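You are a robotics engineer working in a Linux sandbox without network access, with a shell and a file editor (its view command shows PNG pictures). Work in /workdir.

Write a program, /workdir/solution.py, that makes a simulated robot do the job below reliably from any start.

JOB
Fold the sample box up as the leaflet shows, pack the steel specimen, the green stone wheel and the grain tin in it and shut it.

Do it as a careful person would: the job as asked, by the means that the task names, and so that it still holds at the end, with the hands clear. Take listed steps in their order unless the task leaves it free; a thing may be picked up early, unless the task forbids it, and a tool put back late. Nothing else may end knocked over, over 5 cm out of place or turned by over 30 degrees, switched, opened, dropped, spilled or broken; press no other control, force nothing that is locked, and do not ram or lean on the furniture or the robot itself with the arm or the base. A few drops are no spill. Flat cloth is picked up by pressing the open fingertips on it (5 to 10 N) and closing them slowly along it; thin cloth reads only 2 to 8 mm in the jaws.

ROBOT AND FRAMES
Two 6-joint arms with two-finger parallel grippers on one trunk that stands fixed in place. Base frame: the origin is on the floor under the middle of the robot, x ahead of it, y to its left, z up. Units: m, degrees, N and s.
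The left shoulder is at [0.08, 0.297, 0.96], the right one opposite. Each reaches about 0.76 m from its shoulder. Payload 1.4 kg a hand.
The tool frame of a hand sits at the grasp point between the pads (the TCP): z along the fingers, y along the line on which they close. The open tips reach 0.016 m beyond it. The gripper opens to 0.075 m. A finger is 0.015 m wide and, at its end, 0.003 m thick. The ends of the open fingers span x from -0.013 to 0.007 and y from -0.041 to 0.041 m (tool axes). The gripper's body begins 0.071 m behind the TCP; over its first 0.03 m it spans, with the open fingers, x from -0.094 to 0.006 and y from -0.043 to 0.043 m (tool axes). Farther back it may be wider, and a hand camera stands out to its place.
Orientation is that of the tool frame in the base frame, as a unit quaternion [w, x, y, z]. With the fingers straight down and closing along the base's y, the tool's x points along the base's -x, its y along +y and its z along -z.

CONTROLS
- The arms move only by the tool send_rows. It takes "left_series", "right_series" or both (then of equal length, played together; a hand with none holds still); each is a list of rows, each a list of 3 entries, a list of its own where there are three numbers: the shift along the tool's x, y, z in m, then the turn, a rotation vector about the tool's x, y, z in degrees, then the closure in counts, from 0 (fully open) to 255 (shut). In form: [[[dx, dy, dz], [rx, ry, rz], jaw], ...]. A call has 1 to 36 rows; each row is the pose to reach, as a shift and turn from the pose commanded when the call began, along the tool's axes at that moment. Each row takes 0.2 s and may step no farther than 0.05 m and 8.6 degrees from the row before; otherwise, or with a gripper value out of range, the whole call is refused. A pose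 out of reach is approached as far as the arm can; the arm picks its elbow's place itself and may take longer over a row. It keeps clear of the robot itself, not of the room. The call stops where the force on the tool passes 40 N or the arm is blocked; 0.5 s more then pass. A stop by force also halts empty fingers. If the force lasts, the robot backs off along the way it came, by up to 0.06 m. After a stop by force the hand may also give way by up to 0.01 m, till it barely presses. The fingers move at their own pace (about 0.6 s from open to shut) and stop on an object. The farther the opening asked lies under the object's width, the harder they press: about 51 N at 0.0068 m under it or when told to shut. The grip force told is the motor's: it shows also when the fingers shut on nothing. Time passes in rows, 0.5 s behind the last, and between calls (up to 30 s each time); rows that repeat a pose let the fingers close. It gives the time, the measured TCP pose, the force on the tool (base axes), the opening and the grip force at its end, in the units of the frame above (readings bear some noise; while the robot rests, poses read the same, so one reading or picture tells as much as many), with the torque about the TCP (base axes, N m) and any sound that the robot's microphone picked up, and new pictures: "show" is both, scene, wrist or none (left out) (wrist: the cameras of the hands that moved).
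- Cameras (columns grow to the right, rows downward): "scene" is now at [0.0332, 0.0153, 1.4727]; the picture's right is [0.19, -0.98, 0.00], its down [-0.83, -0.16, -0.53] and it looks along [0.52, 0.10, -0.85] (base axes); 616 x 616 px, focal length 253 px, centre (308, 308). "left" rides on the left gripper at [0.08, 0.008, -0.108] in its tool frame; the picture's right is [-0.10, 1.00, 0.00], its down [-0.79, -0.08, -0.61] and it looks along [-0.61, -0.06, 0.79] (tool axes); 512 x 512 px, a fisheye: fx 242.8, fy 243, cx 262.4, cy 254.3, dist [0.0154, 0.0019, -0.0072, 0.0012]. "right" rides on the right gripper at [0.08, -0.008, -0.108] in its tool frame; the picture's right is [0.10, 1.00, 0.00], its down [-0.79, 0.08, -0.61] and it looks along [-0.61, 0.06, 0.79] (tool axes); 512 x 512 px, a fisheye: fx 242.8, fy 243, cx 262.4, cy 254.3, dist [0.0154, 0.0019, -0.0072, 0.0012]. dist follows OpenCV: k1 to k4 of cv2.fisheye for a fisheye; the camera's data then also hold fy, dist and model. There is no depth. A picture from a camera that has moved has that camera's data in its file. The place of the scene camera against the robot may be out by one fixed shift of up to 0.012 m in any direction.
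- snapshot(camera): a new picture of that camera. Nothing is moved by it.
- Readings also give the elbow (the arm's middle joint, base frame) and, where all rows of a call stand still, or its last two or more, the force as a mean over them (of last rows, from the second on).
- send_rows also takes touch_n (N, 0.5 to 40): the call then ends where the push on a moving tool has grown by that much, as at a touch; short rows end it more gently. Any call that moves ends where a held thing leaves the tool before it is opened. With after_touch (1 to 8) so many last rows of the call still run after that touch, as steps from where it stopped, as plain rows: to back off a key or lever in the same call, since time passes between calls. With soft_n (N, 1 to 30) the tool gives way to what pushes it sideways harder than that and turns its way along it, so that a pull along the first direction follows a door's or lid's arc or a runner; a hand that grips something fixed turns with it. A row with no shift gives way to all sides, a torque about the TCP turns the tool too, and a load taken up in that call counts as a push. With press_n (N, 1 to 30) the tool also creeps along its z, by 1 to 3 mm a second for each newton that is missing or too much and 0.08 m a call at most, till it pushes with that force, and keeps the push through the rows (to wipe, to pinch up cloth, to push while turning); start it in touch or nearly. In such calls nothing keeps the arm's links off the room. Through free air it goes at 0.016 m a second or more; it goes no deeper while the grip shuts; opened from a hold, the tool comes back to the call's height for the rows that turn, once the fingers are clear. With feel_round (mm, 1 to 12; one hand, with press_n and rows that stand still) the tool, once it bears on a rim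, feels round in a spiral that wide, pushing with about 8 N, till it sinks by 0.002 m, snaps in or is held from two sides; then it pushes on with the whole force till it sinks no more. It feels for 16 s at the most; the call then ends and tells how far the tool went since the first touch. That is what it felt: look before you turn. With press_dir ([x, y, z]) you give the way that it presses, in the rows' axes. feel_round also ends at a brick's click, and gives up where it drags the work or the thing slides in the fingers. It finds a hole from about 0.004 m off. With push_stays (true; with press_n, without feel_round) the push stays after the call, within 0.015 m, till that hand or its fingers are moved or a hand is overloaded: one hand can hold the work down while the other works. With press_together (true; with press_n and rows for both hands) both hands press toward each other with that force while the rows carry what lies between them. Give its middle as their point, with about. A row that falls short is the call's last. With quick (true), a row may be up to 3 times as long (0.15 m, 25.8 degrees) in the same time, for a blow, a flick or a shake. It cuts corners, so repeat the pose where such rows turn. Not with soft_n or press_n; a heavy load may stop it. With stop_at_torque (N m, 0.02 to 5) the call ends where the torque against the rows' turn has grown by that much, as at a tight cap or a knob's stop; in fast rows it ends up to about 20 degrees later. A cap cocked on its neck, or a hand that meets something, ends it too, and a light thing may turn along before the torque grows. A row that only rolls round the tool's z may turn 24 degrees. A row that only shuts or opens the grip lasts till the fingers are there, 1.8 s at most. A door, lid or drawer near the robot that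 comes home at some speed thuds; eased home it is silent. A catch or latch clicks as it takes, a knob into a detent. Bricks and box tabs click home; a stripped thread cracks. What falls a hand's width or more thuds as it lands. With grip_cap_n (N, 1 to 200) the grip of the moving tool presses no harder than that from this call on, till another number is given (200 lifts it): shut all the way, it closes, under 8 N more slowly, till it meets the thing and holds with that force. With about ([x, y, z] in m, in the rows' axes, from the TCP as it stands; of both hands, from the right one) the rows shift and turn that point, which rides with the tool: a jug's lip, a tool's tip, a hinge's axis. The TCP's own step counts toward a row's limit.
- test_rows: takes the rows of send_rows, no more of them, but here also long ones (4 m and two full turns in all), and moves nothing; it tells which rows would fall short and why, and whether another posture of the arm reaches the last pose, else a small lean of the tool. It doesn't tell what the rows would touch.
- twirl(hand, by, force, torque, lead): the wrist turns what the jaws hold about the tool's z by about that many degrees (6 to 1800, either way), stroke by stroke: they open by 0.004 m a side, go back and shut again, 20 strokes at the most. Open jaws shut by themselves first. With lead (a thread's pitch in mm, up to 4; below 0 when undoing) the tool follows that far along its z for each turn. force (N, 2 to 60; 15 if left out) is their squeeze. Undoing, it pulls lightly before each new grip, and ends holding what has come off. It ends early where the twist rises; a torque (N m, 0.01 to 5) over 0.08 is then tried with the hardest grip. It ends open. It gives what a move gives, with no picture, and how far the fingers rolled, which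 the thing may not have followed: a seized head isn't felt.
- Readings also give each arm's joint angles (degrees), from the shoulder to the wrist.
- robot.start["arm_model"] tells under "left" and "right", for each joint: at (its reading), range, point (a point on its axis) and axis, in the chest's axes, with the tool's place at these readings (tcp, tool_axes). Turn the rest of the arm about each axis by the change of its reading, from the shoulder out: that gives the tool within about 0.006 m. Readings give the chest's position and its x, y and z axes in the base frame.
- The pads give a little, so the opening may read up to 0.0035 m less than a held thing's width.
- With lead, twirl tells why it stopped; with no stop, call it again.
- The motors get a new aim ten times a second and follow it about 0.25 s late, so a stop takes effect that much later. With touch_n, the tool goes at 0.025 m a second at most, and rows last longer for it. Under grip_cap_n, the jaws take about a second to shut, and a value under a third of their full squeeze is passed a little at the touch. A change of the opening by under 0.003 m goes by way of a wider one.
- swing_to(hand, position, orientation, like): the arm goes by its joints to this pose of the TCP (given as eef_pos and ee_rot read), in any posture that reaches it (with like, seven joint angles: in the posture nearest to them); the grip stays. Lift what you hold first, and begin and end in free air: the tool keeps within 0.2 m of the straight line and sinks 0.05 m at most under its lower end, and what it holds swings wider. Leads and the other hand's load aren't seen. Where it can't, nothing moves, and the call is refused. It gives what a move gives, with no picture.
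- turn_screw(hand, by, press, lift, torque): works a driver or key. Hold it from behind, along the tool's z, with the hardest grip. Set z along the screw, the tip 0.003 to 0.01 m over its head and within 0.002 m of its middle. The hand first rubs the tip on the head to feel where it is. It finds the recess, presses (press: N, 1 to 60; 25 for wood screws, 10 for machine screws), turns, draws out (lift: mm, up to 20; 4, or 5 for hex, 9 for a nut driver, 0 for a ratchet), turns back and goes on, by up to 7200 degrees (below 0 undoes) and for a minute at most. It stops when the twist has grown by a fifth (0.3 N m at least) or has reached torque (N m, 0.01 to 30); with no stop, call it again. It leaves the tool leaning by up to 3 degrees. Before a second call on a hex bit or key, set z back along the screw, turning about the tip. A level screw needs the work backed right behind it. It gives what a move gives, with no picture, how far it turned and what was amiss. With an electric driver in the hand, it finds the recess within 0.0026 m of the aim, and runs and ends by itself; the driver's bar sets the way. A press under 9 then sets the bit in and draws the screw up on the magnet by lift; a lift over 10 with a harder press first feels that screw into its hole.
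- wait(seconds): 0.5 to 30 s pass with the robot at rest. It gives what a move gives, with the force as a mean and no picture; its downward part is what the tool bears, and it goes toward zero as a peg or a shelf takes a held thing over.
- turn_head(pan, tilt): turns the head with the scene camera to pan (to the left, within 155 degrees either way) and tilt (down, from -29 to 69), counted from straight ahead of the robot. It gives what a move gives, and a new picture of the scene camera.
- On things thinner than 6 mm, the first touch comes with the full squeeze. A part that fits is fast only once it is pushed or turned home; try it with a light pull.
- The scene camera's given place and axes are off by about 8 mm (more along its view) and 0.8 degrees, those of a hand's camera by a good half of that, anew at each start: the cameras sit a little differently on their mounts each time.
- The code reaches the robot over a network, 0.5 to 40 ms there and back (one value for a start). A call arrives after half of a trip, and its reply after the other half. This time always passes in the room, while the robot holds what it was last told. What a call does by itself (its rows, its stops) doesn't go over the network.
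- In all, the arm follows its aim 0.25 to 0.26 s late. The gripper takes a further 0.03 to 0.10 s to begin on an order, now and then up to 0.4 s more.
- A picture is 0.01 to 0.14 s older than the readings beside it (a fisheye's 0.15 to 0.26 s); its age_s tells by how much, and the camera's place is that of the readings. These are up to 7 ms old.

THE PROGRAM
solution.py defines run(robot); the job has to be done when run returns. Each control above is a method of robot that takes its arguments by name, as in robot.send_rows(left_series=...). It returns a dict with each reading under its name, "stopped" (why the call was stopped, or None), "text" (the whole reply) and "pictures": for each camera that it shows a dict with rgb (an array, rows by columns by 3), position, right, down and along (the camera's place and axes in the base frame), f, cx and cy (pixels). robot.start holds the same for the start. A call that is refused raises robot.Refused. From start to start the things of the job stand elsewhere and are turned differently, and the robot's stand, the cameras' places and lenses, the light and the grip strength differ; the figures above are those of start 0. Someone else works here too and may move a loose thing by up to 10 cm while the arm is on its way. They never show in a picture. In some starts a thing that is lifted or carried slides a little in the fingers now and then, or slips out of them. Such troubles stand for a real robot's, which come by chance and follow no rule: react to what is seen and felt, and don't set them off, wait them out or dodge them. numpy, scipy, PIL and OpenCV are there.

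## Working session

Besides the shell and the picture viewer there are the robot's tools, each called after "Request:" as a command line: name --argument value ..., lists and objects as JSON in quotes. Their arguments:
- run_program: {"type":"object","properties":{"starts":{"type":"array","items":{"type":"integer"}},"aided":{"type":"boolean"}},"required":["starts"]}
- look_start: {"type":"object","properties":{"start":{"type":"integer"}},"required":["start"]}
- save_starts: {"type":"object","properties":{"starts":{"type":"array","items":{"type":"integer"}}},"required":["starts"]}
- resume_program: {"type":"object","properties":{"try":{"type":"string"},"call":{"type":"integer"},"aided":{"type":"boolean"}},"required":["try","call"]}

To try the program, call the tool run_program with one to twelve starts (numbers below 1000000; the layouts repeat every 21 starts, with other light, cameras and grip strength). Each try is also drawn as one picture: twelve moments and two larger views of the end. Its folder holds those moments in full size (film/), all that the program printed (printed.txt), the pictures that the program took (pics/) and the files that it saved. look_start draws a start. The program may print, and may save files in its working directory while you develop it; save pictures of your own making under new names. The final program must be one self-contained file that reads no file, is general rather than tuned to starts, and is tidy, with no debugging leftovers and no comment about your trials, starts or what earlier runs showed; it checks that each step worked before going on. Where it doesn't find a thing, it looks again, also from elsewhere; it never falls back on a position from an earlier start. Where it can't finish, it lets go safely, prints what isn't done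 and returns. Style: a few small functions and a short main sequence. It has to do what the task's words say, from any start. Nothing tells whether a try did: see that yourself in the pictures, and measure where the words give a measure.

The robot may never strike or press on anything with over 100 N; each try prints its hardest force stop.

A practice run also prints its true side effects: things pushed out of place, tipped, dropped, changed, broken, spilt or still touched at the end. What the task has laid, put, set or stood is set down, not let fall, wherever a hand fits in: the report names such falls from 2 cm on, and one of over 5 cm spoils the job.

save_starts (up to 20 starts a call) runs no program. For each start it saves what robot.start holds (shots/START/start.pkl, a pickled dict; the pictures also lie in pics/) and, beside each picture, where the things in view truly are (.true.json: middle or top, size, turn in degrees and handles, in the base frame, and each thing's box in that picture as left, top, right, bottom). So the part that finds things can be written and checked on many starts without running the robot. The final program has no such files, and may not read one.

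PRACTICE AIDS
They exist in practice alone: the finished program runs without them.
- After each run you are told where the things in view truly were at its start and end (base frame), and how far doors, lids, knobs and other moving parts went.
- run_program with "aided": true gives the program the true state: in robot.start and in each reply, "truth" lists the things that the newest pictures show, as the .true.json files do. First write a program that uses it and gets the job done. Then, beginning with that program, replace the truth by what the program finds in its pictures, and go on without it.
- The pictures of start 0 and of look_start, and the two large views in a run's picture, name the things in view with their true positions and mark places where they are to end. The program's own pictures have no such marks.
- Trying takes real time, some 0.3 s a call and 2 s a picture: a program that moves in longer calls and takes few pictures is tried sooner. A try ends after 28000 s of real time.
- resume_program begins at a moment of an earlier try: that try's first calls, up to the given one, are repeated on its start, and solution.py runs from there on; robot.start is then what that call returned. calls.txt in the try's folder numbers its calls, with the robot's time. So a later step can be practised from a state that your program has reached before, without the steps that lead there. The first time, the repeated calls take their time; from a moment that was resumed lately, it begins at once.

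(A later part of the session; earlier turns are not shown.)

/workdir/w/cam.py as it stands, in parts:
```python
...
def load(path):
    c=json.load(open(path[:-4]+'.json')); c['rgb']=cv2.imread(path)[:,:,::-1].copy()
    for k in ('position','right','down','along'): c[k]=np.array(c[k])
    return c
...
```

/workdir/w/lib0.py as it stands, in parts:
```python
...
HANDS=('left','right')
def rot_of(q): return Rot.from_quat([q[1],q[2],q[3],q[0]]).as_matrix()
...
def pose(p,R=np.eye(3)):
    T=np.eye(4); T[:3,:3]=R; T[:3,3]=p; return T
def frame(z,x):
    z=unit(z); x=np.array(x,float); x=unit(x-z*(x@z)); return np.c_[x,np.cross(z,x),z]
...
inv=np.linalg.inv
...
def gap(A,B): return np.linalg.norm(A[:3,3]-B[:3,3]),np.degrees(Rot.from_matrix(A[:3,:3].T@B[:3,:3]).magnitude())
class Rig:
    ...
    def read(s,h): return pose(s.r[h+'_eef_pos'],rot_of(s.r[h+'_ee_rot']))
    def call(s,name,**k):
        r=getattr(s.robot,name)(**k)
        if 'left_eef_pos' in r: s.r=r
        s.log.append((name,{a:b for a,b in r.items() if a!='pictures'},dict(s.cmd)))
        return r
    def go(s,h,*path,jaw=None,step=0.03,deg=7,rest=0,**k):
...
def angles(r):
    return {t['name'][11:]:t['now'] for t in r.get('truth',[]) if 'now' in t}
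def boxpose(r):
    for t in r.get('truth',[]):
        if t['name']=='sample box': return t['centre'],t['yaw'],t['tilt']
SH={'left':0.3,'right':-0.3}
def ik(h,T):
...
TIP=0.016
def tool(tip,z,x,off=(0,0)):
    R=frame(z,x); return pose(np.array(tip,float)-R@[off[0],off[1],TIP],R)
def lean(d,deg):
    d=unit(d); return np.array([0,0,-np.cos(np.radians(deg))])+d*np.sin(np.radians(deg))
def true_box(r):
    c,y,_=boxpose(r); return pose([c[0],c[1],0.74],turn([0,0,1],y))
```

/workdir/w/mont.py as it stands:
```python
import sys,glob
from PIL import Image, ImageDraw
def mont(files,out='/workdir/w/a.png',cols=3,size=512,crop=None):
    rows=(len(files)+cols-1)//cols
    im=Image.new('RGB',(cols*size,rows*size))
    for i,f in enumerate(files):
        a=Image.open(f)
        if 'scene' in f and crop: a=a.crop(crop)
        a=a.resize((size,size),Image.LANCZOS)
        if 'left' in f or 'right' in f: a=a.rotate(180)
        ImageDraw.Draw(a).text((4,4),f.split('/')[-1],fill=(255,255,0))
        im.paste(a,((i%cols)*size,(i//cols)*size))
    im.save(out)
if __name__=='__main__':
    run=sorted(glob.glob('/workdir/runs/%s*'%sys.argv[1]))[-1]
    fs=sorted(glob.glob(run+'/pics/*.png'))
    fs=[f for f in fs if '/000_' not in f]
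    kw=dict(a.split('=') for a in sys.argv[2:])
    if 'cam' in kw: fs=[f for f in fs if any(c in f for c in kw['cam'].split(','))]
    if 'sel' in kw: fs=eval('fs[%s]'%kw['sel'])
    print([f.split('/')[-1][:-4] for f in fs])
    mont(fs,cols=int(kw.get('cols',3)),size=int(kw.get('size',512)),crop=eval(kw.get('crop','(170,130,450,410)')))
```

Request:
run_program --starts '[12]' --aided true

```text
start 12: the program ran to its end; ended at 48 s after 31 calls; force stops 0; side effects: sample box is still touched; picture: runs/005_start12/film.png
truly, at the start (base frame, m): sample box middle [0.43, 0.06, 0.741], turned -4.0 degrees; steel specimen middle [0.324, -0.35, 0.75], turned -97.0 degrees; sample box inside top [0.43, 0.062, 0.743], turned -4.0 degrees; green stone wheel middle [0.525, -0.265, 0.749], turned 171.0 degrees; grain tin middle [0.44, 0.485, 0.749], turned 126.0 degrees; sample box left front ear middle [0.317, -0.029, 0.741], turned to -0.0 degrees (shut 90.0, open 0.0); sample box inner wall middle [0.418, -0.089, 0.741], turned to 0.0 degrees (shut 90.0, open 0.0); sample box wall top middle [0.42, -0.063, 0.741], turned to -0.0 degrees (shut 90.0, open 0.0); sample box front wall middle [0.422, -0.035, 0.741], turned to -0.0 degrees (shut 90.0, open 0.0); sample box left side middle [0.324, 0.068, 0.741], turned to -0.0 degrees (shut 90.0, open 0.0); sample box right front ear middle [0.528, -0.045, 0.741], turned to -0.0 degrees (shut 90.0, open 0.0); sample box left lid wing middle [0.349, 0.256, 0.741], turned to 0.0 degrees (shut 90.0, open 0.0); sample box lid flap middle [0.45, 0.332, 0.741], turned to 0.0 degrees (shut 90.0, open 0.0); sample box left back ear middle [0.331, 0.163, 0.741], turned to 0.0 degrees (shut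 90.0, open 0.0); sample box right side middle [0.535, 0.052, 0.741], turned to -0.0 degrees (shut 90.0, open 0.0); sample box lid middle [0.443, 0.246, 0.741], turned to 0.0 degrees (shut 90.0, open 0.0)
truly, at the end (base frame, m): sample box middle [0.431, 0.057, 0.741], turned -4.0 degrees; steel specimen middle [0.324, -0.35, 0.75], turned -97.0 degrees; sample box inside top [0.431, 0.059, 0.743], turned -4.0 degrees; green stone wheel middle [0.525, -0.265, 0.749], turned 171.0 degrees; grain tin middle [0.44, 0.485, 0.749], turned 126.0 degrees; sample box back wall middle [0.437, 0.153, 0.741], turned to 0.1 degrees (shut 90.0, open 0.0); sample box right back ear middle [0.543, 0.146, 0.742], turned to 0.1 degrees (shut 90.0, open 0.0); sample box left back ear middle [0.332, 0.159, 0.742], turned to 0.1 degrees (shut 90.0, open 0.0); sample box lid middle [0.443, 0.243, 0.742], turned to -0.1 degrees (shut 90.0, open 0.0); sample box right side middle [0.537, 0.051, 0.742], turned to 0.1 degrees (shut 90.0, open 0.0); sample box left side middle [0.326, 0.064, 0.742], turned to 0.0 degrees (shut 90.0, open 0.0); sample box left lid wing middle [0.348, 0.252, 0.742], turned to 0.0 degrees (shut 90.0, open 0.0); sample box front wall middle [0.425, -0.038, 0.742], turned to -0.0 degrees (shut 90.0, open 0.0); sample box wall top middle [0.423, -0.065, 0.742], turned to -0.0 degrees (shut 90.0, open 0.0); sample box right front ear middle [0.53, -0.047, 0.742], turned to -0.0 degrees (shut 90.0, open 0.0); sample box left front ear middle [0.319, -0.033, 0.742], turned to -0.0 degrees (shut 90.0, open 0.0)
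truly, parts that move: sample box left front ear turns from 90 (shut) to 0 (open) degrees: -0 at the start, -0 to -0 on the way, -0 at the end; sample box inner wall turns from 90 (shut) to 0 (open) degrees: 0 at the start, 0 to 0 on the way, -0 at the end; sample box wall top turns from 90 (shut) to 0 (open) degrees: -0 at the start, -0 to -0 on the way, -0 at the end; sample box front wall turns from 90 (shut) to 0 (open) degrees: -0 at the start, -0 to -0 on the way, -0 at the end; sample box left side turns from 90 (shut) to 0 (open) degrees: -0 at the start, -0 to -0 on the way, 0 at the end; sample box right front ear turns from 90 (shut) to 0 (open) degrees: -0 at the start, -0 to -0 on the way, -0 at the end; sample box left lid wing turns from 90 (shut) to 0 (open) degrees: 0 at the start, 0 to 0 on the way, 0 at the end; sample box lid flap turns from 90 (shut) to 0 (open) degrees: 0 at the start, 0 to 0 on the way, 0 at the end
0.431, 0.058, 0.741], -4.0, 0) tip [-66.5 -53.4 107.3]
arc10      t=32.3 r p=[0.3501 0.0084 0.8712] e=[-205.7   -2.7  110.7] a=93.1 F=[0.1, 1.8, -0.1] w=0.0  []
       {'right side': 0.1} ([0.431, 0.058, 0.741], -4.0, 0) tip [-69.6 -57.5 116.6]
arc20      t=33.2 r p=[0.3481 0.0058 0.8768] e=[-205.9   -5.4  109.9] a=93.2 F=[1.2, 1.8, -0.7] w=0.0  []
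       {'right side': 0.1} ([0.431, 0.058, 0.741], -4.0, 0) tip [-71.4 -60.2 122.2]
arc35      t=34.3 r p=[ 0.3436 -0.0009  0.8832] e=[-205.9  -12.4  107.5] a=93.2 F=[0.5, 2.4, -0.1] w=0.0  []
       {'right side': 0.1} ([0.431, 0.058, 0.741], -4.0, 0) tip [-75.4 -67.2 128.6]
arc50      t=35.5 r p=[ 0.3395 -0.0082  0.8881] e=[-203.3  -20.2  105.1] a=93.0 F=[0.6, 0.4, -0.7] w=0.0  []
       {'right side': 0.1} ([0.431, 0.058, 0.741], -4.0, 0) tip [-79.  -74.8 133.5]
arc70      t=36.8 r p=[ 0.336  -0.0214  0.8919] e=[-195.4  -34.2  102.3] a=93.0 F=[1.1, 1.9, -0.2] w=0.0  []
       {'right side': 0.1} ([0.431, 0.058, 0.741], -4.0, 0) tip [-81.6 -88.2 137.3]
x0.08      t=37.7 r p=[ 0.3357 -0.0356  0.8878] e=[-181.2  -49.4   98.9] a=93.0 F=[1.5, 2.4, -0.6] w=0.0  []
       {'right side': 0.1, 'left side': 0.0} ([0.431, 0.058, 0.741], -4.0, 0) tip [ -80.9 -102.4  133.2]
x0.12      t=39.2 r p=[0.3368 0.0023 0.8983] e=[-220.    -8.7  109.4] a=93.1 F=[-0.9, -1.7, -0.2] w=0.0  []
       {'right side': 0.1, 'left side': 0.0} ([0.431, 0.058, 0.741], -4.0, 0) tip [-82.5 -64.4 143.7]
x0.068     t=41.1 r p=[ 0.3352 -0.0464  0.8852] e=[-169.8  -61.1   96.3] a=93.1 F=[1.3, 2.1, -0.1] w=0.0  []
       {'right side': 0.1, 'left side': 0.0} ([0.431, 0.058, 0.741], -4.0, 0) tip [ -80.7 -113.2  130.6]
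x0.12      t=43.0 r p=[0.3374 0.0024 0.8991] e=[-219.4   -8.6  110.2] a=93.2 F=[-1.1, -2.0, 0.5] w=0.0  []
       {'right side': 0.1, 'left side': 0.0} ([0.431, 0.058, 0.741], -4.0, 0) tip [-81.9 -64.2 144.4]
x0.058     t=45.1 r p=[ 0.3351 -0.0564  0.8822] e=[-159.9  -71.8   93.3] a=93.1 F=[0.4, 0.9, 0.1] w=0.0  []
       {'right side': 0.1, 'left side': 0.0} ([0.431, 0.058, 0.741], -4.0, 0) tip [ -80.1 -123.2  127.6]
x0.12      t=47.2 r p=[0.3355 0.0028 0.8983] e=[-221.3   -8.2  109.4] a=93.2 F=[-1.0, -1.3, -0.5] w=0.0  []
       {'right side': 0.1, 'left side': 0.0} ([0.431, 0.057, 0.741], -4.0, 0) tip [-83.9 -63.9 143.6]
up         t=48.3 r p=[ 0.3009 -0.0144  0.9696] e=[-255.9  -25.4   95.7] a=93.2 F=[-0.8, -1.6, -1.0] w=0.0  []
       {'right side': 0.1, 'left side': 0.0} ([0.431, 0.057, 0.741], -4.0, 0) tip [-117.3  -83.6  214.9]
```

```bash
cd /workdir; cat runs/005*/printed.txt | cut -c1-300; python3 w/mont.py 005 cols=4 size=450
```

```text
(np.float64(51.57826034197615), array([-14.1,  50.7,  88.2,  36.4, -24.6, -11.1]), [array([0.0794, 0.2951, 0.96  ]), array([0.2776, 0.2453, 1.1271]), array([0.4776, 0.1951, 0.982 ]), array([0.4835, 0.1936, 0.9082])])
hold       t=5.8 l p=[0.437  0.1268 0.7572] e=[ 2.3  0.2 29.7] a=1.7 F=[-1.9, 4.6, 11.4] w=0.0  []
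       {} ([0.43, 0.06, 0.741], -4.0, 0) tip [ 2.4 60.   2.9]
(np.float64(59.05478039069551), array([ 63.5,  45.1,  95.8,  28.9, -23. , -24.5]), [array([ 0.0689, -0.2821,  0.96  ]), array([ 0.1523, -0.1147,  1.1464]), array([0.2419, 0.0651, 0.9939]), array([0.2477, 0.0768, 0.9211])])
down       t=11.1 r p=[0.3147 0.029  0.7723] e=[-0.  1.  7.] a=0.5 F=[-1.0, -0.9, 3.5] w=0.0747  []
       {'left side': 0.0} ([0.43, 0.06, 0.741], -4.0, 0) tip [-106.1  -38.9   17.8]
push       t=12.4 r p=[0.3215 0.0288 0.771 ] e=[-13.2   2.2   5.7] a=2.2 F=[-3.2, -1.1, 3.8] w=0.0748  []
       {'left side': 0.0} ([0.43, 0.06, 0.741], -4.0, 0) tip [-99.8 -38.6  16.3]
arc10      t=13.5 r p=[0.329  0.0257 0.7736] e=[-6.7 -0.8 -3.3] a=1.5 F=[-1.8, -0.7, 0.1] w=0.0748  []
       {'left side': 0.0} ([0.431, 0.059, 0.741], -4.0, 0) tip [-92.  -41.3  18.9]
arc20      t=14.4 r p=[0.3338 0.0268 0.7775] e=[-3.6  0.4 -5.8] a=1.1 F=[0.5, 0.1, 0.7] w=0.0748  []
       {'left side': 0.0} ([0.431, 0.059, 0.741], -4.0, 0) tip [-87.2 -39.8  22.9]
arc35      t=15.5 r p=[0.3377 0.0264 0.7859] e=[-4.3  0.3 -6.2] a=1.1 F=[-0.6, -0.4, -0.1] w=0.0748  []
       {'left side': 0.0} ([0.431, 0.059, 0.741], -4.0, 0) tip [-83.2 -40.   31.3]
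arc50      t=16.6 r p=[0.3454 0.0255 0.7936] e=[-3.3 -0.1 -5.9] a=0.8 F=[-0.3, -0.4, -0.3] w=0.0748  []
       {'left side': 0.0} ([0.431, 0.059, 0.741], -4.0, 0) tip [-75.4 -40.3  39. ]
arc70      t=18.0 r p=[0.3566 0.0242 0.8016] e=[-3.5 -0.6 -4.5] a=0.7 F=[-0.3, -1.4, -0.4] w=0.0748  []
       {'left side': 0.0} ([0.431, 0.059, 0.741], -4.0, 0) tip [-64.1 -40.9  47. ]
x-0.08     t=19.1 r p=[0.3733 0.0246 0.807 ] e=[-1.3  0.8  1.7] a=0.4 F=[-0.5, -1.2, 0.5] w=0.0748  []
       {'left side': 0.0, 'left front ear': -0.0, 'left back ear': 0.1} ([0.431, 0.059, 0.741], -4.0, 0) tip [-47.3 -39.2  52.5]
x-0.068    t=20.2 r p=[0.3856 0.0235 0.8067] e=[-0.9  0.6  1.4] a=0.3 F=[-0.1, -1.1, 0.4] w=0.0748  []
       {'left side': 0.0, 'left front ear': -0.0, 'left back ear': 0.1} ([0.431, 0.058, 0.741], -4.0, 0) tip [-34.9 -39.5  52.2]
x-0.09     t=21.7 r p=[0.3654 0.024  0.8025] e=[ 0.8 -0.5 -2.8] a=0.5 F=[0.1, 0.8, 0.5] w=0.0748  []
       {'left side': 0.0, 'left front ear': -0.0, 'left back ear': 0.1} ([0.431, 0.058, 0.741], -4.0, 0) tip [-55.3 -40.5  48. ]
x-0.12     t=23.4 r p=[0.3353 0.0259 0.8024] e=[ 0.6 -0.7 -2.9] a=0.5 F=[0.9, 0.8, -1.9] w=0.0748  []
       {'left side': 0.0, 'left front ear': -0.0, 'left back ear': 0.1} ([0.431, 0.058, 0.741], -4.0, 0) tip [-85.4 -40.7  47.9]
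wait       t=26.9 r p=[0.3352 0.0259 0.8024] e=[ 0.5 -0.7 -2.9] a=0.5 F=[-0.3, 0.3, -0.4] w=0.0748  []
       {'left side': 0.0} ([0.431, 0.058, 0.741], -4.0, 0) tip [-85.5 -40.7  47.9]
up         t=28.1 r p=[0.3353 0.0249 0.8858] e=[ 0.6 -1.7 -4.5] a=0.7 F=[-0.1, -1.0, -0.2] w=0.0748  []
       {'left side': 0.0} ([0.431, 0.058, 0.741], -4.0, 0) tip [-85.4 -41.7 131.2]
(np.float64(-169.93530961595582), array([26.8, 88.7, 13.8, 90.5,  7.6, 29.9]), [array([ 0.0779, -0.291 ,  0.96  ]), array([ 0.3135, -0.1721,  0.966 ]), array([0.6769, 0.0111, 0.9753]), array([0.6621, 0.0037, 0.9031])])
down       t=29.9 r p=[0.352  0.0303 0.8694] e=[-224.8   20.7  120.5] a=93.1 F=[-1.2, -0.9, -0.7] w=0.0  []
       {'right side': 0.1} ([0.431, 0.058, 0.741], -4.0, 0) tip [-69.2 -35.5 114.8]
push       t=31.2 r p=[0.3535 0.0123 0.8619] e=[-203.3    1.3  113. ] a=93.0 F=[0.1, 1.0, 0.3] w=0.0  []
       {'right side': 0.1} ([0.431, 0.058, 0.741], -4.0, 0) tip [-66.5 -53.4 107.3]
arc10      t=32.3 r p=[0.3501 0.0084 0.8712] e=[-205.7   -2.7  110.7] a=93.1 F=[0.1, 1.8, -0.1] w=0.0  []
       {'right side': 0.1} ([0.431, 0.058, 0.741], -4.0, 0) tip [-69.6 -57.5 116.6]
arc20      t=33.2 r p=[0.3481 0.0058 0.8768] e=[-205.9   -5.4  109.9] a=93.2 F=[1.2, 1.8, -0.7] w=0.0  []
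       {'right side': 0.1} ([0.431, 0.058, 0.741], -4.0, 0) tip [-71.4 -60.2 122.2]
arc35      t=34.3 r p=[ 0.3436 -0.0009  0.8832] e=[-205.9  -12.4  107.5] a=93.2 F=[0.5, 2.4, -0.1] w=0.0  []
       {'right side': 0.1} ([0.431, 0.058, 0.741], -4.0, 0) tip [-75.4 -67.2 128.6]
arc50      t=35.5 r p=[ 0.3395 -0.0082  0.8881] e=[-203.3  -20.2  105.1] a=93.0 F=[0.6, 0.4, -0.7] w=0.0  []
       {'right side': 0.1} ([0.431, 0.058, 0.741], -4.0, 0) tip [-79.  -74.8 133.5]
arc70      t=36.8 r p=[ 0.336  -0.0214  0.8919] e=[-195.4  -34.2  102.3] a=93.0 F=[1.1, 1.9, -0.2] w=0.0  []
       {'right side': 0.1} ([0.431, 0.058, 0.741], -4.0, 0) tip [-81.6 -88.2 137.3]
x0.08      t=37.7 r p=[ 0.3357 -0.0356  0.8878] e=[-181.2  -49.4   98.9] a=93.0 F=[1.5, 2.4, -0.6] w=0.0  []
       {'right side': 0.1, 'left side': 0.0} ([0.431, 0.058, 0.741], -4.0, 0) tip [ -80.9 -102.4  133.2]
x0.12      t=39.2 r p=[0.3368 0.0023 0.8983] e=[-220.    -8.7  109.4] a=93.1 F=[-0.9, -1.7, -0.2] w=0.0  []
       {'right side': 0.1, 'left side': 0.0} ([0.431, 0.058, 0.741], -4.0, 0) tip [-82.5 -64.4 143.7]
x0.068     t=41.1 r p=[ 0.3352 -0.0464  0.8852] e=[-169.8  -61.1   96.3] a=93.1 F=[1.3, 2.1, -0.1] w=0.0  []
       {'right side': 0.1, 'left side': 0.0} ([0.431, 0.058, 0.741], -4.0, 0) tip [ -80.7 -113.2  130.6]
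x0.12      t=43.0 r p=[0.3374 0.0024 0.8991] e=[-219.4   -8.6  110.2] a=93.2 F=[-1.1, -2.0, 0.5] w=0.0  []
       {'right side': 0.1, 'left side': 0.0} ([0.431, 0.058, 0.741], -4.0, 0) tip [-81.9 -64.2 144.4]
x0.058     t=45.1 r p=[ 0.3351 -0.0564  0.8822] e=[-159.9  -71.8   93.3] a=93.1 F=[0.4, 0.9, 0.1] w=0.0  []
       {'right side': 0.1, 'left side': 0.0} ([0.431, 0.058, 0.741], -4.0, 0) tip [ -80.1 -123.2  127.6]
x0.12      t=47.2 r p=[0.3355 0.0028 0.8983] e=[-221.3   -8.2  109.4] a=93.2 F=[-1.0, -1.3, -0.5] w=0.0  []
       {'right side': 0.1, 'left side': 0.0} ([0.431, 0.057, 0.741], -4.0, 0) tip [-83.9 -63.9 143.6]
up         t=48.3 r p=[ 0.3009 -0.0144  0.9696] e=[-255.9  -25.4   95.7] a=93.2 F=[-0.8, -1.6, -1.0] w=0.0  []
       {'right side': 0.1, 'left side': 0.0} ([0.431, 0.057, 0.741], -4.0, 0) tip [-117.3  -83.6  214.9]
['002_scene', '004_right', '004_scene', '013_right', '013_scene', '018_right', '018_scene', '020_right', '020_scene', '036_right', '036_scene']
```

View /workdir/w/a.png

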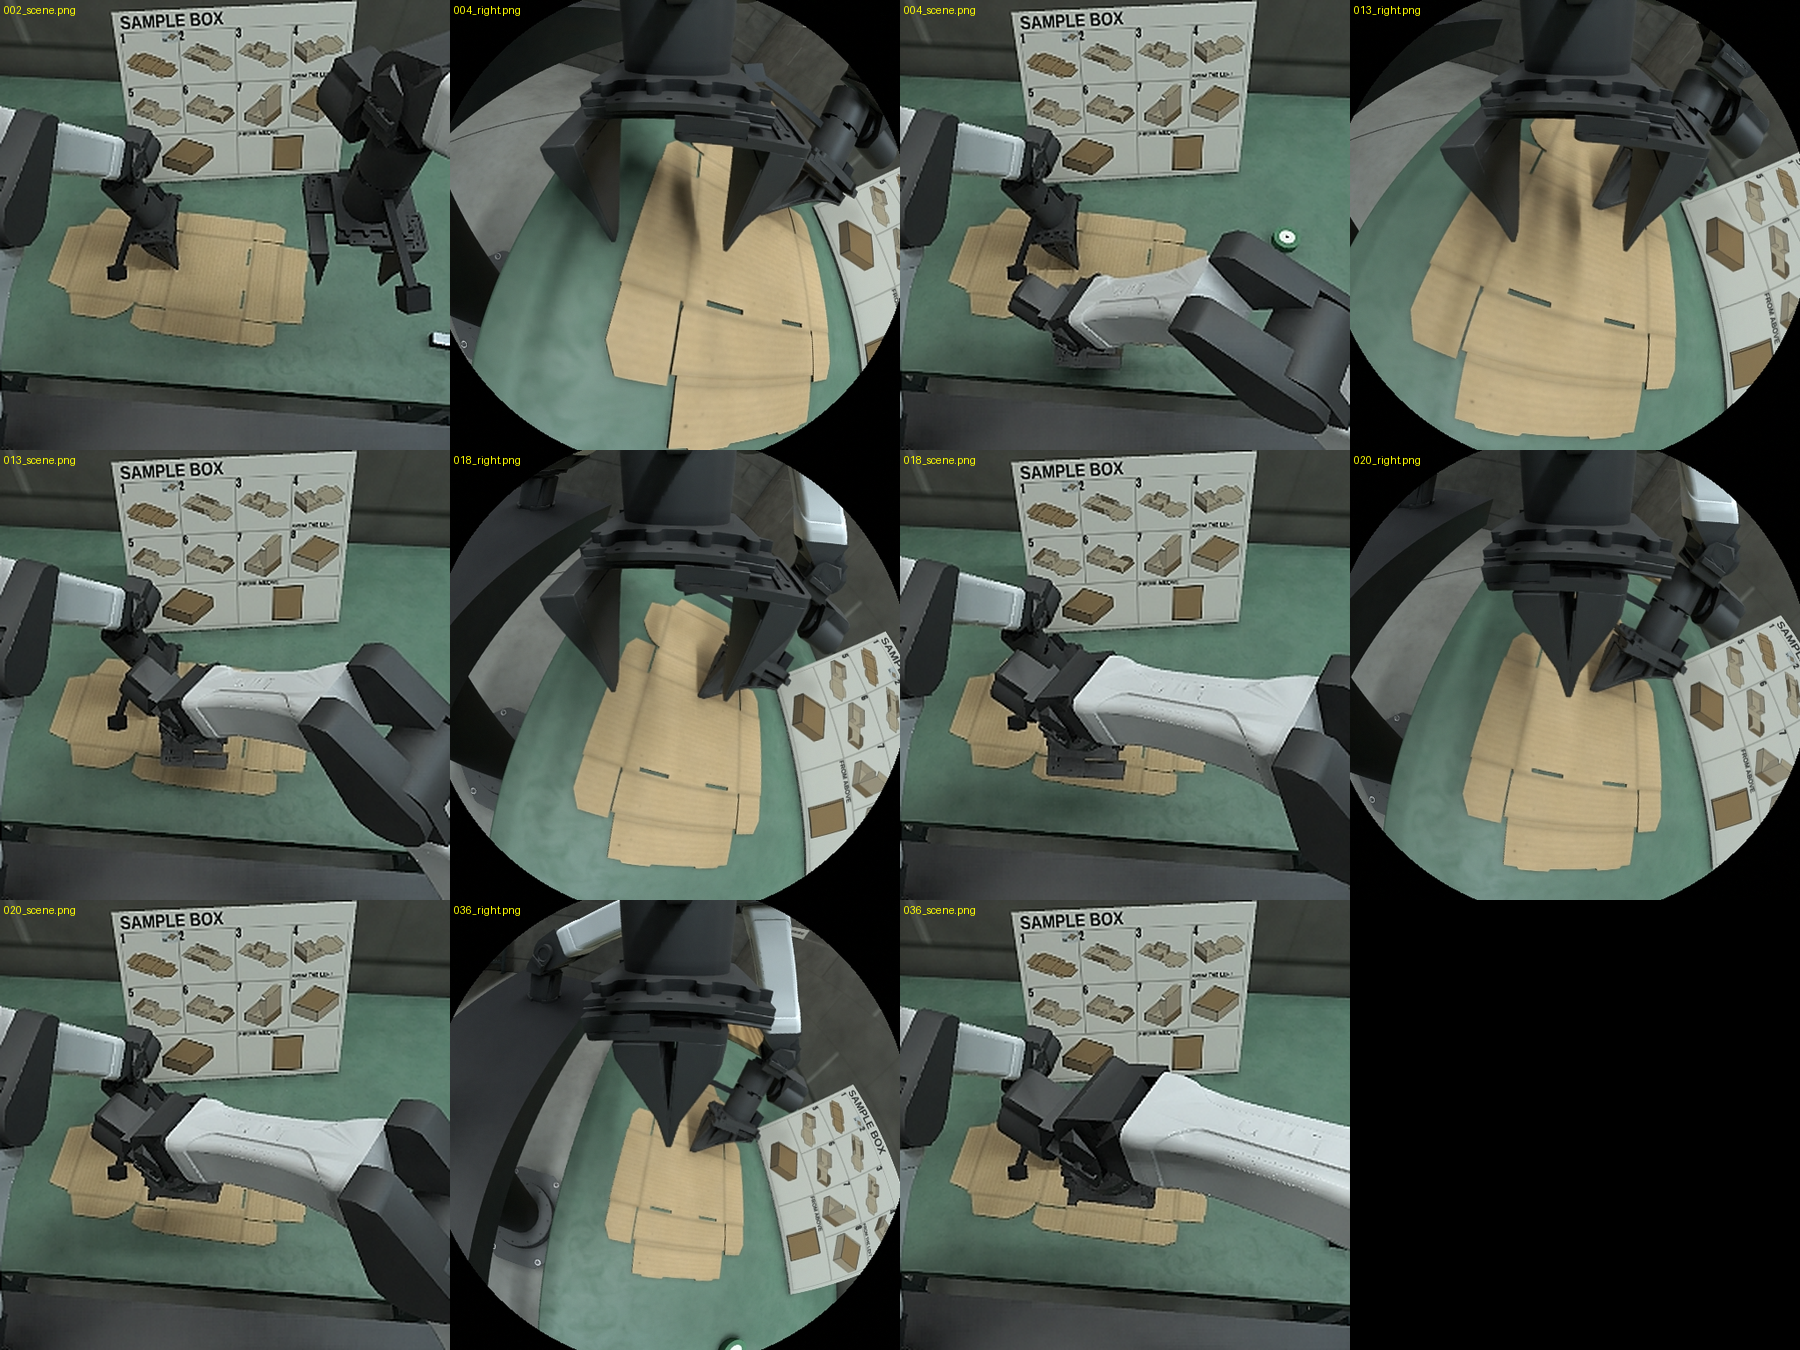

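```bash
cd /workdir; cat >> w/lib0.py <<'E'
import builtins
_out=open('out.txt','w') if __name__!='lib0' else None
def print(*a): builtins.print(*a,file=_out,flush=True)
UP=lambda d:pose([0,0,d])
E
cat > w/e3.py <<'E'
def run(robot):
    g=Rig(robot); B=true_box(g.r)
    def st(h,tag,off,*names):
        a=angles(g.r); Bn=true_box(g.r); f=lambda T:(((inv(Bn)@T)@[off[0],off[1],TIP,1])[:3]*1000).round(1)
        print(f'{tag:8s}',f(g.read(h)),'cmd',f(g.cmd[h]),'F',g.r[h+'_ft_force'],[a.get(n) for n in names],boxpose(g.r)[:2],g.r['stopped'] or '')
    H=B@tool([0,-0.02,0.003],lean([0,-1,0],40),[-1,0,0])
    g.go('left',UP(0.2)@H,UP(0.02)@H,jaw=255)
    g.go('left',UP(-0.045)@H,step=0.01,show='scene'); st('left','hold',(0,0))
    first=True
    for tilt,push,mode in ((25,0.025,'pad'),(5,0.025,'pad'),(45,0.025,'pad')):
        R=frame(lean([1,0,0],tilt),[0.0,-1,0]); s=np.sign(R[0,1]); off=(0,-s*0.0375)
        def W(x,z): return true_box(g.r)@tool([x,-0.055,z],R[:,2],R[:,0],off=off)
        print(tilt,push,mode,ik('right',W(-0.14,0))[:2])
        if first: g.go('right',UP(0.15)@W(-0.14,0),jaw=0); first=False
        g.go('right',W(-0.14,0.02),W(-0.138,-0.002),step=0.01,show='wrist'); st('right','down',off,'left side')
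        g.go('right',W(-0.13+push,-0.002),step=0.005); st('right','push',off,'left side')
        for z in (0.003,0.006,0.009,0.013,0.02):
            g.go('right',W(-0.13+push,z),step=0.002); st('right',f'z{z}',off,'left side')
        g.call('snapshot',camera='right')
        g.go('right',W(-0.145,0.03),step=0.01); st('right','back',off,'left side')
    pickle.dump(g.log,open('log.pkl','wb'))
E
cat w/lib0.py w/e3.py > solution.py
```

```text
(no output)
```

Request:
run_program --starts '[12]' --aided true

```text
start 12: the program ran to its end; ended at 47 s after 30 calls; force stops 0; side effects: sample box is still touched; picture: runs/006_start12/film.png
truly, at the start (base frame, m): sample box middle [0.43, 0.06, 0.741], turned -4.0 degrees; steel specimen middle [0.324, -0.35, 0.75], turned -97.0 degrees; sample box inside top [0.43, 0.062, 0.743], turned -4.0 degrees; green stone wheel middle [0.525, -0.265, 0.749], turned 171.0 degrees; grain tin middle [0.44, 0.485, 0.749], turned 126.0 degrees; sample box left front ear middle [0.317, -0.029, 0.741], turned to -0.0 degrees (shut 90.0, open 0.0); sample box inner wall middle [0.418, -0.089, 0.741], turned to 0.0 degrees (shut 90.0, open 0.0); sample box wall top middle [0.42, -0.063, 0.741], turned to -0.0 degrees (shut 90.0, open 0.0); sample box front wall middle [0.422, -0.035, 0.741], turned to -0.0 degrees (shut 90.0, open 0.0); sample box left side middle [0.324, 0.068, 0.741], turned to -0.0 degrees (shut 90.0, open 0.0); sample box right front ear middle [0.528, -0.045, 0.741], turned to -0.0 degrees (shut 90.0, open 0.0); sample box left lid wing middle [0.349, 0.256, 0.741], turned to 0.0 degrees (shut 90.0, open 0.0); sample box lid flap middle [0.45, 0.332, 0.741], turned to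 0.0 degrees (shut 90.0, open 0.0); sample box left back ear middle [0.331, 0.163, 0.741], turned to 0.0 degrees (shut 90.0, open 0.0); sample box right side middle [0.535, 0.052, 0.741], turned to -0.0 degrees (shut 90.0, open 0.0); sample box lid middle [0.443, 0.246, 0.741], turned to 0.0 degrees (shut 90.0, open 0.0)
truly, at the end (base frame, m): sample box middle [0.471, 0.048, 0.741], turned 10.0 degrees; steel specimen middle [0.324, -0.35, 0.75], turned -97.0 degrees; sample box inside top [0.471, 0.05, 0.743], turned 10.0 degrees; green stone wheel middle [0.525, -0.265, 0.749], turned 171.0 degrees; grain tin middle [0.44, 0.485, 0.749], turned 126.0 degrees; sample box front wall middle [0.489, -0.046, 0.742], turned to 0.0 degrees (shut 90.0, open 0.0); sample box left front ear middle [0.385, -0.066, 0.742], turned to 0.1 degrees (shut 90.0, open 0.0); sample box left side middle [0.368, 0.029, 0.742], turned to 0.2 degrees (shut 90.0, open 0.0); sample box wall top middle [0.494, -0.073, 0.742], turned to -0.0 degrees (shut 90.0, open 0.0); sample box back wall middle [0.454, 0.143, 0.742], turned to 0.0 degrees (shut 90.0, open 0.0); sample box right side middle [0.575, 0.067, 0.742], turned to 0.3 degrees (shut 90.0, open 0.0); sample box inner wall middle [0.498, -0.099, 0.742], turned to -0.0 degrees (shut 90.0, open 0.0); sample box left back ear middle [0.351, 0.123, 0.742], turned to 0.3 degrees (shut 90.0, open 0.0); sample box right front ear middle [0.593, -0.028, 0.742], turned to 0.0 degrees (shut 90.0, open 0.0); sample box right back ear middle [0.558, 0.161, 0.742], turned to 0.2 degrees (shut 90.0, open 0.0); sample box lid middle [0.438, 0.232, 0.742], turned to -0.0 degrees (shut 90.0, open 0.0)
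truly, parts that move: sample box left front ear turns from 90 (shut) to 0 (open) degrees: -0 at the start, -0 to 0.1 on the way, 0.1 at the end; sample box inner wall turns from 90 (shut) to 0 (open) degrees: 0 at the start, 0 to 0 on the way, -0 at the end; sample box wall top turns from 90 (shut) to 0 (open) degrees: -0 at the start, -0 to -0 on the way, -0 at the end; sample box front wall turns from 90 (shut) to 0 (open) degrees: -0 at the start, -0 to 0.1 on the way, 0 at the end; sample box left side turns from 90 (shut) to 0 (open) degrees: -0 at the start, -0 to 1.9 on the way, 0.2 at the end; sample box right front ear turns from 90 (shut) to 0 (open) degrees: -0 at the start, -0 to -0 on the way, 0 at the end; sample box left lid wing turns from 90 (shut) to 0 (open) degrees: 0 at the start, 0 to 0 on the way, 0 at the end; sample box lid flap turns from 90 (shut) to 0 (open) degrees: 0 at the start, 0 to 0 on the way, 0 at the end
```

```bash
cd /workdir; cat runs/006*/out.txt | cut -c1-300; python3 w/mont.py 006 cols=3 size=450 cam=right
```

```text
hold     [  4.4 -22.2   3.5] cmd [ -5.9  -7.4 -42. ] F [-1.3, 2.0, 9.7] [] ([0.435, 0.047, 0.741], -4.0) 
25 0.025 pad (np.float64(63.80116742487141), array([ 61.2,  41.1, 103.7,  24.2, -22.6, -27. ]))
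down     [-138.9  -53.1    1.2] cmd [-138.  -55.   -2.] F [-1.4, -0.5, 2.8] [0.1] ([0.435, 0.047, 0.741], -4.0) 
push     [-127.2  -52.1    1. ] cmd [-108.9  -53.3   -2. ] F [-3.8, -0.1, 3.0] [0.0] ([0.438, 0.047, 0.741], -3.0) 
z0.003   [-127.3  -51.3    1.9] cmd [-108.   -52.2    3. ] F [-3.2, 1.6, 2.9] [0.0] ([0.44, 0.046, 0.741], -2.0) 
z0.006   [-126.8  -53.7    1.6] cmd [-106.  -55.    6.] F [-3.5, 1.2, 1.1] [0.0] ([0.441, 0.046, 0.741], -2.0) 
z0.009   [-126.2  -54.2    1.9] cmd [-105.  -55.    9.] F [-3.1, 2.0, 0.6] [0.0] ([0.441, 0.046, 0.741], -2.0) 
z0.013   [-114.2  -58.1    6.6] cmd [-105.  -55.   13.] F [0.6, 0.0, -0.4] [0.0] ([0.441, 0.046, 0.741], -2.0) 
z0.02    [-108.8  -54.6   15.1] cmd [-105.  -55.   20.] F [0.3, -0.2, -0.9] [0.0] ([0.441, 0.046, 0.741], -2.0) 
back     [-143.7  -54.    28.5] cmd [-145.  -55.   30.] F [0.2, 0.5, 0.5] [0.0] ([0.441, 0.046, 0.741], -2.0) 
5 0.025 pad (np.float64(48.25422751751522), array([ 52.3,  47.5,  89.8,  39.7,  -4.1, -35.8]))
down     [-138.1  -55.     1.7] cmd [-138.  -55.   -2.] F [-0.5, 0.6, 4.0] [0.0] ([0.441, 0.046, 0.741], -2.0) 
push     [-128.1  -56.8    2.2] cmd [-106.  -55.   -2.] F [-5.2, -1.3, 1.7] [0.7] ([0.442, 0.046, 0.741], -2.0) 
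z0.003   [-128.1  -54.2    3.7] cmd [-106.   -52.2    3. ] F [-3.4, -0.8, -0.1] [1.7] ([0.442, 0.045, 0.741], -1.0) 
z0.006   [-127.5  -55.9    3.9] cmd [-106.  -55.    6.] F [-3.6, 0.0, -0.2] [1.0] ([0.443, 0.045, 0.741], -1.0) 
z0.009   [-127.5  -56.     3.8] cmd [-105.  -55.    9.] F [-2.1, 0.8, -0.8] [1.1] ([0.443, 0.045, 0.741], -1.0) 
z0.013   [-128.8  -54.8    5.4] cmd [-106.9  -53.2   13. ] F [-3.6, 0.0, -0.8] [1.9] ([0.444, 0.045, 0.741], 0.0) 
z0.02    [-109.7  -56.3   16.1] cmd [-105.  -55.   20.] F [-0.4, -0.1, 0.1] [1.3] ([0.444, 0.045, 0.741], 0.0) 
back     [-145.5  -55.4   27.8] cmd [-145.  -55.   30.] F [1.2, 1.7, 0.3] [1.3] ([0.444, 0.045, 0.741], 0.0) 
45 0.025 pad (np.float64(47.382213098649835), array([ 67. ,  38.6, 118.3,   1.7, -40.6, -30.9]))
down     [-138.   -54.6    1.2] cmd [-138.  -55.   -2.] F [-1.3, -1.7, 2.7] [1.3] ([0.444, 0.045, 0.741], 0.0) 
push     [-126.6  -50.4    1. ] cmd [-112.9  -51.1   -2. ] F [-4.0, -1.4, 3.6] [0.9] ([0.45, 0.045, 0.741], 2.0) 
z0.003   [-127.1  -48.     1. ] cmd [-115.7  -48.7    3. ] F [-4.0, 0.0, 3.1] [0.9] ([0.458, 0.045, 0.741], 5.0) 
z0.006   [-127.3  -54.9    0.7] cmd [-114.   -52.4    6. ] F [-3.9, -0.4, 2.4] [0.8] ([0.465, 0.047, 0.741], 7.0) 
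z0.009   [-127.6  -54.2    1.1] cmd [-109.8  -50.8    9. ] F [-5.4, 0.4, 2.6] [0.8] ([0.468, 0.047, 0.741], 9.0) 
z0.013   [-127.7  -59.6    0.5] cmd [-109.1  -53.6   13. ] F [-4.5, -1.0, 0.8] [0.8] ([0.471, 0.048, 0.741], 10.0) 
z0.02    [-113.4  -56.9   12.4] cmd [-105.  -55.   20.] F [-0.6, 0.1, -0.6] [0.2] ([0.471, 0.048, 0.741], 10.0) 
back     [-143.4  -54.    29.2] cmd [-145.  -55.   30.] F [0.1, 1.2, -1.1] [0.2] ([0.471, 0.048, 0.741], 10.0) 
['004_right', '013_right', '015_right', '024_right', '026_right', '035_right']
```

```bash
cd /workdir; cat >> w/lib0.py <<'E'
def ikq(h,T):
    x,z=T[:3,0],T[:3,2]; W=T[:3,3]-0.1663*z-0.044*x-[0.06,SH[h],0.96]
    a=np.arctan2(W[1],W[0]); er=np.array([np.cos(a),np.sin(a),0]); et=np.array([-er[1],er[0],0]); ez=np.array([0,0,1.])
    psi=np.arcsin(np.clip(z@et,-1,1)); phi=np.arctan2(-z[2],z@er)
    r=W@er-0.074*np.cos(phi)-0.02; hgt=W[2]+0.074*np.sin(phi); L1,L2=0.264,0.2522
    bend=np.arccos(np.clip((r*r+hgt*hgt-L1*L1-L2*L2)/(2*L1*L2),-1,1))
    q2=np.arctan2(r,hgt)-np.arctan2(L2*np.sin(bend),L1+L2*np.cos(bend)); q3=bend+np.radians(13.76)
    xr=-np.sin(phi)*er-np.cos(phi)*ez
    return np.array([a,q2,q3,phi+np.pi/2-q2-q3,psi,np.arctan2(np.cross(xr,x)@z,xr@x)])
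def fkq(h,q,jac=None):
    T=pose([0.06,SH[h],0.96]); J=[]
    for off,ax,a in zip(([0,0,0],[0.02,0,0],[0,0,0.264],[0.245,0,0.06],[0.074,0,0],[0,0,0]),([0,0,1],[0,1,0],[0,1,0],[0,1,0],[0,0,1],[1,0,0]),q-[0,0,np.pi/2,0,0,0]):
        T=T@pose(off,Rot.from_rotvec(np.array(ax)*a).as_matrix())
        if jac is not None: w=T[:3,:3]@ax; J.append(np.r_[np.cross(w,jac-T[:3,3]),w])
    if jac is not None: return np.array(J).T
    return T@pose([0.1663,0,-0.044],np.array([[0,0,1],[0,1,0],[-1,0,0.]]))
def readq(h,r):
    q=np.array(r[h+'_joint angles']); s=-1 if h=='left' else 1
    return np.radians([s*q[0],q[1],q[3],q[4],-s*(q[5]-90),s*q[6]])
E
python3 - <<'E'
import sys; sys.path.insert(0,'/workdir/w')
from lib0 import *
import glob
D=[];Tq=[]
for f in ('005','006'):
  log=pickle.load(open(glob.glob(f'/workdir/runs/{f}*/log.pkl')[0],'rb'))
  for n,r,cmd in log:
    if 't' not in r: continue
    for h in HANDS:
        T=pose(r[h+'_eef_pos'],rot_of(r[h+'_ee_rot']))
        if gap(T,cmd[h])[1]>20: continue
        q=readq(h,r); qc=ikq(h,cmd[h]); J=fkq(h,q,T[:3,3]); tau=J.T@np.r_[r[h+'_ft_force'],r[h+'_ft_torque']]
        D.append(q-qc);Tq.append(tau)
        if f=='006' and len(D)%3==0: print(h[0],np.degrees(q-qc).round(1),tau.round(2),((fkq(h,q)-T)[:3,3]*1000).round(1))
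D=np.array(D);Tq=np.array(Tq)
for j in range(6):
    k=(D[:,j]@Tq[:,j])/(D[:,j]@D[:,j]); print(j,k,np.std(Tq[:,j]-k*D[:,j]))
E
```

```text
l [-0.  -0.6  0.5 -0.6  0.4 -0.2] [-0.38 -0.21  0.42  0.43 -0.3  -0.08] [0.3 0.1 0.1]
r [ 0.   0.  -0.   0.  -0.1  0. ] [-0.01  0.06  0.16  0.1  -0.04 -0.01] [ 0.1 -0.  -0.1]
l [ 0.5 -3.6 -0.8  0.9 -7.  -1.5] [ 0.53 -4.   -1.5   0.23 -1.23 -0.34] [-0.   0.  -0.2]
r [ 1.3 -1.1  0.4  2.6  2.2  1.1] [ 1.08 -0.7   0.24  0.5   0.42  0.15] [-0.  -0.4  0.3]
l [ 0.5 -3.6 -0.9 -0.8 -6.8 -1.7] [ 0.55 -4.77 -2.23 -0.1  -1.35 -0.38] [-0.1 -0.   0.1]
r [1.3 0.5 0.1 2.2 2.8 1.5] [ 1.42 -0.22 -0.11  0.    0.59  0.19] [-0.1  0.3  0.3]
l [ 0.5 -3.6 -1.  -0.9 -6.8 -1.7] [ 0.26 -4.57 -1.95  0.01 -1.39 -0.33] [ 0.4 -0.1  0.5]
r [-0.2  0.3 -0.2 -0.3  0.1 -0.2] [ 0.1  -0.28 -0.32 -0.14  0.   -0.04] [ 0.1 -0.3  0.1]
l [ 0.5 -3.6 -1.  -0.9 -6.8 -1.7] [ 0.64 -3.85 -1.74 -0.04 -1.08 -0.3 ] [ 0.3 -0.1  0.5]
r [ 0.9 -0.3  1.   2.4  2.5  1.2] [0.7  0.61 1.05 0.68 0.37 0.21] [ 0.1 -0.3  0.2]
l [ 0.5 -3.5 -1.  -1.3 -6.7 -1.7] [ 0.71 -3.76 -1.75 -0.08 -1.07 -0.31] [ 0.   0.1 -0.4]
r [0.8 0.9 0.9 1.4 2.5 1.5] [0.98 0.79 1.02 0.55 0.51 0.22] [0.3 0.1 0.1]
l [ 0.5 -3.5 -1.  -1.5 -6.7 -1.7] [ 0.41 -4.31 -1.95 -0.05 -1.23 -0.32] [ 0.1  0.1 -0.3]
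r [-0.1 -0.6 -0.3  1.1  0.3  0.2] [-0.03 -0.51  0.36  0.36 -0.23 -0.08] [-0.1 -0.3 -0.1]
l [ 0.4 -3.5 -1.2 -2.3 -6.4 -1.7] [ 0.26 -3.77 -1.86 -0.2  -1.08 -0.29] [-0.1 -0.2  0. ]
r [1.  0.  0.4 2.4 0.5 0.7] [ 0.9  -0.36  0.51  0.39  0.13  0.12] [ 0.1  0.1 -0.1]
l [ 0.5 -3.5 -1.3 -3.  -6.2 -1.6] [ 0.49 -3.93 -1.96 -0.23 -1.04 -0.27] [0.3 0.1 0. ]
r [0.2 0.4 0.4 1.  0.9 0.7] [0.2  0.31 0.27 0.13 0.1  0.02] [0.3 0.  0.1]
0 63.47954218134801 0.30544101263998713
1 61.764671574326904 0.43593736658227356
2 102.88328021557412 0.4122371584294865
3 11.282485992232527 0.1954276448621823
4 10.621606147036264 0.10409337477957292
5 9.784110254311575 0.04620082221609373
```

```bash
cd /workdir; cat >> w/lib0.py <<'E'
KJ=np.array([80,80,80,10,10,10.])
def loaded(h,T,F,off=(0,0)):
    q=ikq(h,T); J=fkq(h,q,(T@[off[0],off[1],TIP,1])[:3])
    return fkq(h,q+J[:3].T@np.array(F,float)/KJ)
E
cat > w/e4.py <<'E'
def run(robot):
    g=Rig(robot); B=true_box(g.r); RB=B[:3,:3]
    def st(h,tag,off,*names):
        a=angles(g.r); Bn=true_box(g.r); f=lambda T:(((inv(Bn)@T)@[off[0],off[1],TIP,1])[:3]*1000).round(1)
        print(f'{tag:8s}',f(g.read(h)),'cmd',f(g.cmd[h]),'F',g.r[h+'_ft_force'],[a.get(n) for n in names],boxpose(g.r)[:2],g.r['stopped'] or '')
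    H=B@tool([0.02,-0.02,0.003],lean([0,-1,0],30),[-1,0,0])
    g.go('left',UP(0.2)@H,UP(0.02)@H,jaw=255)
    g.go('left',H,loaded('left',H,[0,0,-25]),loaded('left',H,RB@[-4,0,-25]),step=0.02,show='scene'); st('left','hold',(0,0))
    first=True
    for tilt,push in ((8,10),(25,10)):
        R=frame(lean([1,0,0],tilt),[0.0,-1,0]); s=np.sign(R[0,1]); off=(0,-s*0.0375)
        def W(x,z,fx=0,fz=0): return loaded('right',true_box(g.r)@tool([x,-0.03,z],R[:,2],R[:,0],off=off),RB@[fx,0,fz],off)
        print(tilt,push,ik('right',W(-0.14,0))[:2])
        if first: g.go('right',UP(0.15)@W(-0.14,0),jaw=0); first=False
        g.go('right',W(-0.14,0.02),W(-0.138,0.001,0,-2),W(-0.128,0.001,2,-1.5),step=0.01); st('right','down',off,'left side')
        g.go('right',W(-0.128,0.001,push,-1),step=0.01); st('right','push',off,'left side')
        for z,fz in ((0.002,1),(0.003,2),(0.005,3),(0.008,4),(0.014,4),(0.025,4)):
            g.go('right',W(-0.128,z,push,fz),step=0.005); st('right',f'z{z}',off,'left side')
        g.call('snapshot',camera='right')
        g.go('right',W(-0.145,0.03),step=0.02); st('right','back',off,'left side')
    pickle.dump(g.log,open('log.pkl','wb'))
E
cat w/lib0.py w/e4.py > solution.py
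```

```text
(no output)
```

Request:
run_program --starts '[12]' --aided true

```text
start 12: the program ran to its end; ended at 27 s after 23 calls; force stops 0; side effects: sample box is still touched; picture: runs/007_start12/film.png
truly, at the start (base frame, m): sample box middle [0.43, 0.06, 0.741], turned -4.0 degrees; steel specimen middle [0.324, -0.35, 0.75], turned -97.0 degrees; sample box inside top [0.43, 0.062, 0.743], turned -4.0 degrees; green stone wheel middle [0.525, -0.265, 0.749], turned 171.0 degrees; grain tin middle [0.44, 0.485, 0.749], turned 126.0 degrees; sample box left front ear middle [0.317, -0.029, 0.741], turned to -0.0 degrees (shut 90.0, open 0.0); sample box inner wall middle [0.418, -0.089, 0.741], turned to 0.0 degrees (shut 90.0, open 0.0); sample box wall top middle [0.42, -0.063, 0.741], turned to -0.0 degrees (shut 90.0, open 0.0); sample box front wall middle [0.422, -0.035, 0.741], turned to -0.0 degrees (shut 90.0, open 0.0); sample box left side middle [0.324, 0.068, 0.741], turned to -0.0 degrees (shut 90.0, open 0.0); sample box right front ear middle [0.528, -0.045, 0.741], turned to -0.0 degrees (shut 90.0, open 0.0); sample box left lid wing middle [0.349, 0.256, 0.741], turned to 0.0 degrees (shut 90.0, open 0.0); sample box lid flap middle [0.45, 0.332, 0.741], turned to 0.0 degrees (shut 90.0, open 0.0); sample box left back ear middle [0.331, 0.163, 0.741], turned to 0.0 degrees (shut 90.0, open 0.0); sample box right side middle [0.535, 0.052, 0.741], turned to -0.0 degrees (shut 90.0, open 0.0); sample box lid middle [0.443, 0.246, 0.741], turned to 0.0 degrees (shut 90.0, open 0.0)
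truly, at the end (base frame, m): sample box middle [0.429, 0.06, 0.741], turned -4.0 degrees; steel specimen middle [0.324, -0.35, 0.75], turned -97.0 degrees; sample box inside top [0.429, 0.062, 0.743], turned -4.0 degrees; green stone wheel middle [0.525, -0.265, 0.749], turned 171.0 degrees; grain tin middle [0.44, 0.485, 0.749], turned 126.0 degrees; sample box right side middle [0.535, 0.052, 0.741], turned to 0.0 degrees (shut 90.0, open 0.0); sample box front wall middle [0.422, -0.035, 0.741], turned to 0.0 degrees (shut 90.0, open 0.0); sample box back wall middle [0.436, 0.156, 0.741], turned to 0.0 degrees (shut 90.0, open 0.0); sample box wall top middle [0.42, -0.063, 0.742], turned to -0.0 degrees (shut 90.0, open 0.0); sample box right front ear middle [0.527, -0.045, 0.742], turned to 0.0 degrees (shut 90.0, open 0.0); sample box left side middle [0.324, 0.068, 0.741], turned to 0.0 degrees (shut 90.0, open 0.0); sample box right back ear middle [0.542, 0.147, 0.742], turned to 0.0 degrees (shut 90.0, open 0.0); sample box inner wall middle [0.418, -0.089, 0.742], turned to -0.0 degrees (shut 90.0, open 0.0); sample box left front ear middle [0.317, -0.029, 0.742], turned to 0.0 degrees (shut 90.0, open 0.0); sample box left back ear middle [0.331, 0.163, 0.741], turned to 0.0 degrees (shut 90.0, open 0.0); sample box lid middle [0.443, 0.246, 0.742], turned to -0.0 degrees (shut 90.0, open 0.0)
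truly, parts that move: sample box left front ear turns from 90 (shut) to 0 (open) degrees: -0 at the start, -0 to -0 on the way, 0 at the end; sample box inner wall turns from 90 (shut) to 0 (open) degrees: 0 at the start, 0 to 0 on the way, -0 at the end; sample box wall top turns from 90 (shut) to 0 (open) degrees: -0 at the start, -0 to -0 on the way, -0 at the end; sample box front wall turns from 90 (shut) to 0 (open) degrees: -0 at the start, -0 to -0 on the way, 0 at the end; sample box left side turns from 90 (shut) to 0 (open) degrees: -0 at the start, -0 to -0 on the way, 0 at the end; sample box right front ear turns from 90 (shut) to 0 (open) degrees: -0 at the start, -0 to -0 on the way, 0 at the end; sample box left lid wing turns from 90 (shut) to 0 (open) degrees: 0 at the start, 0 to 0 on the way, 0 at the end; sample box lid flap turns from 90 (shut) to 0 (open) degrees: 0 at the start, 0 to 0 on the way, 0 at the end
```

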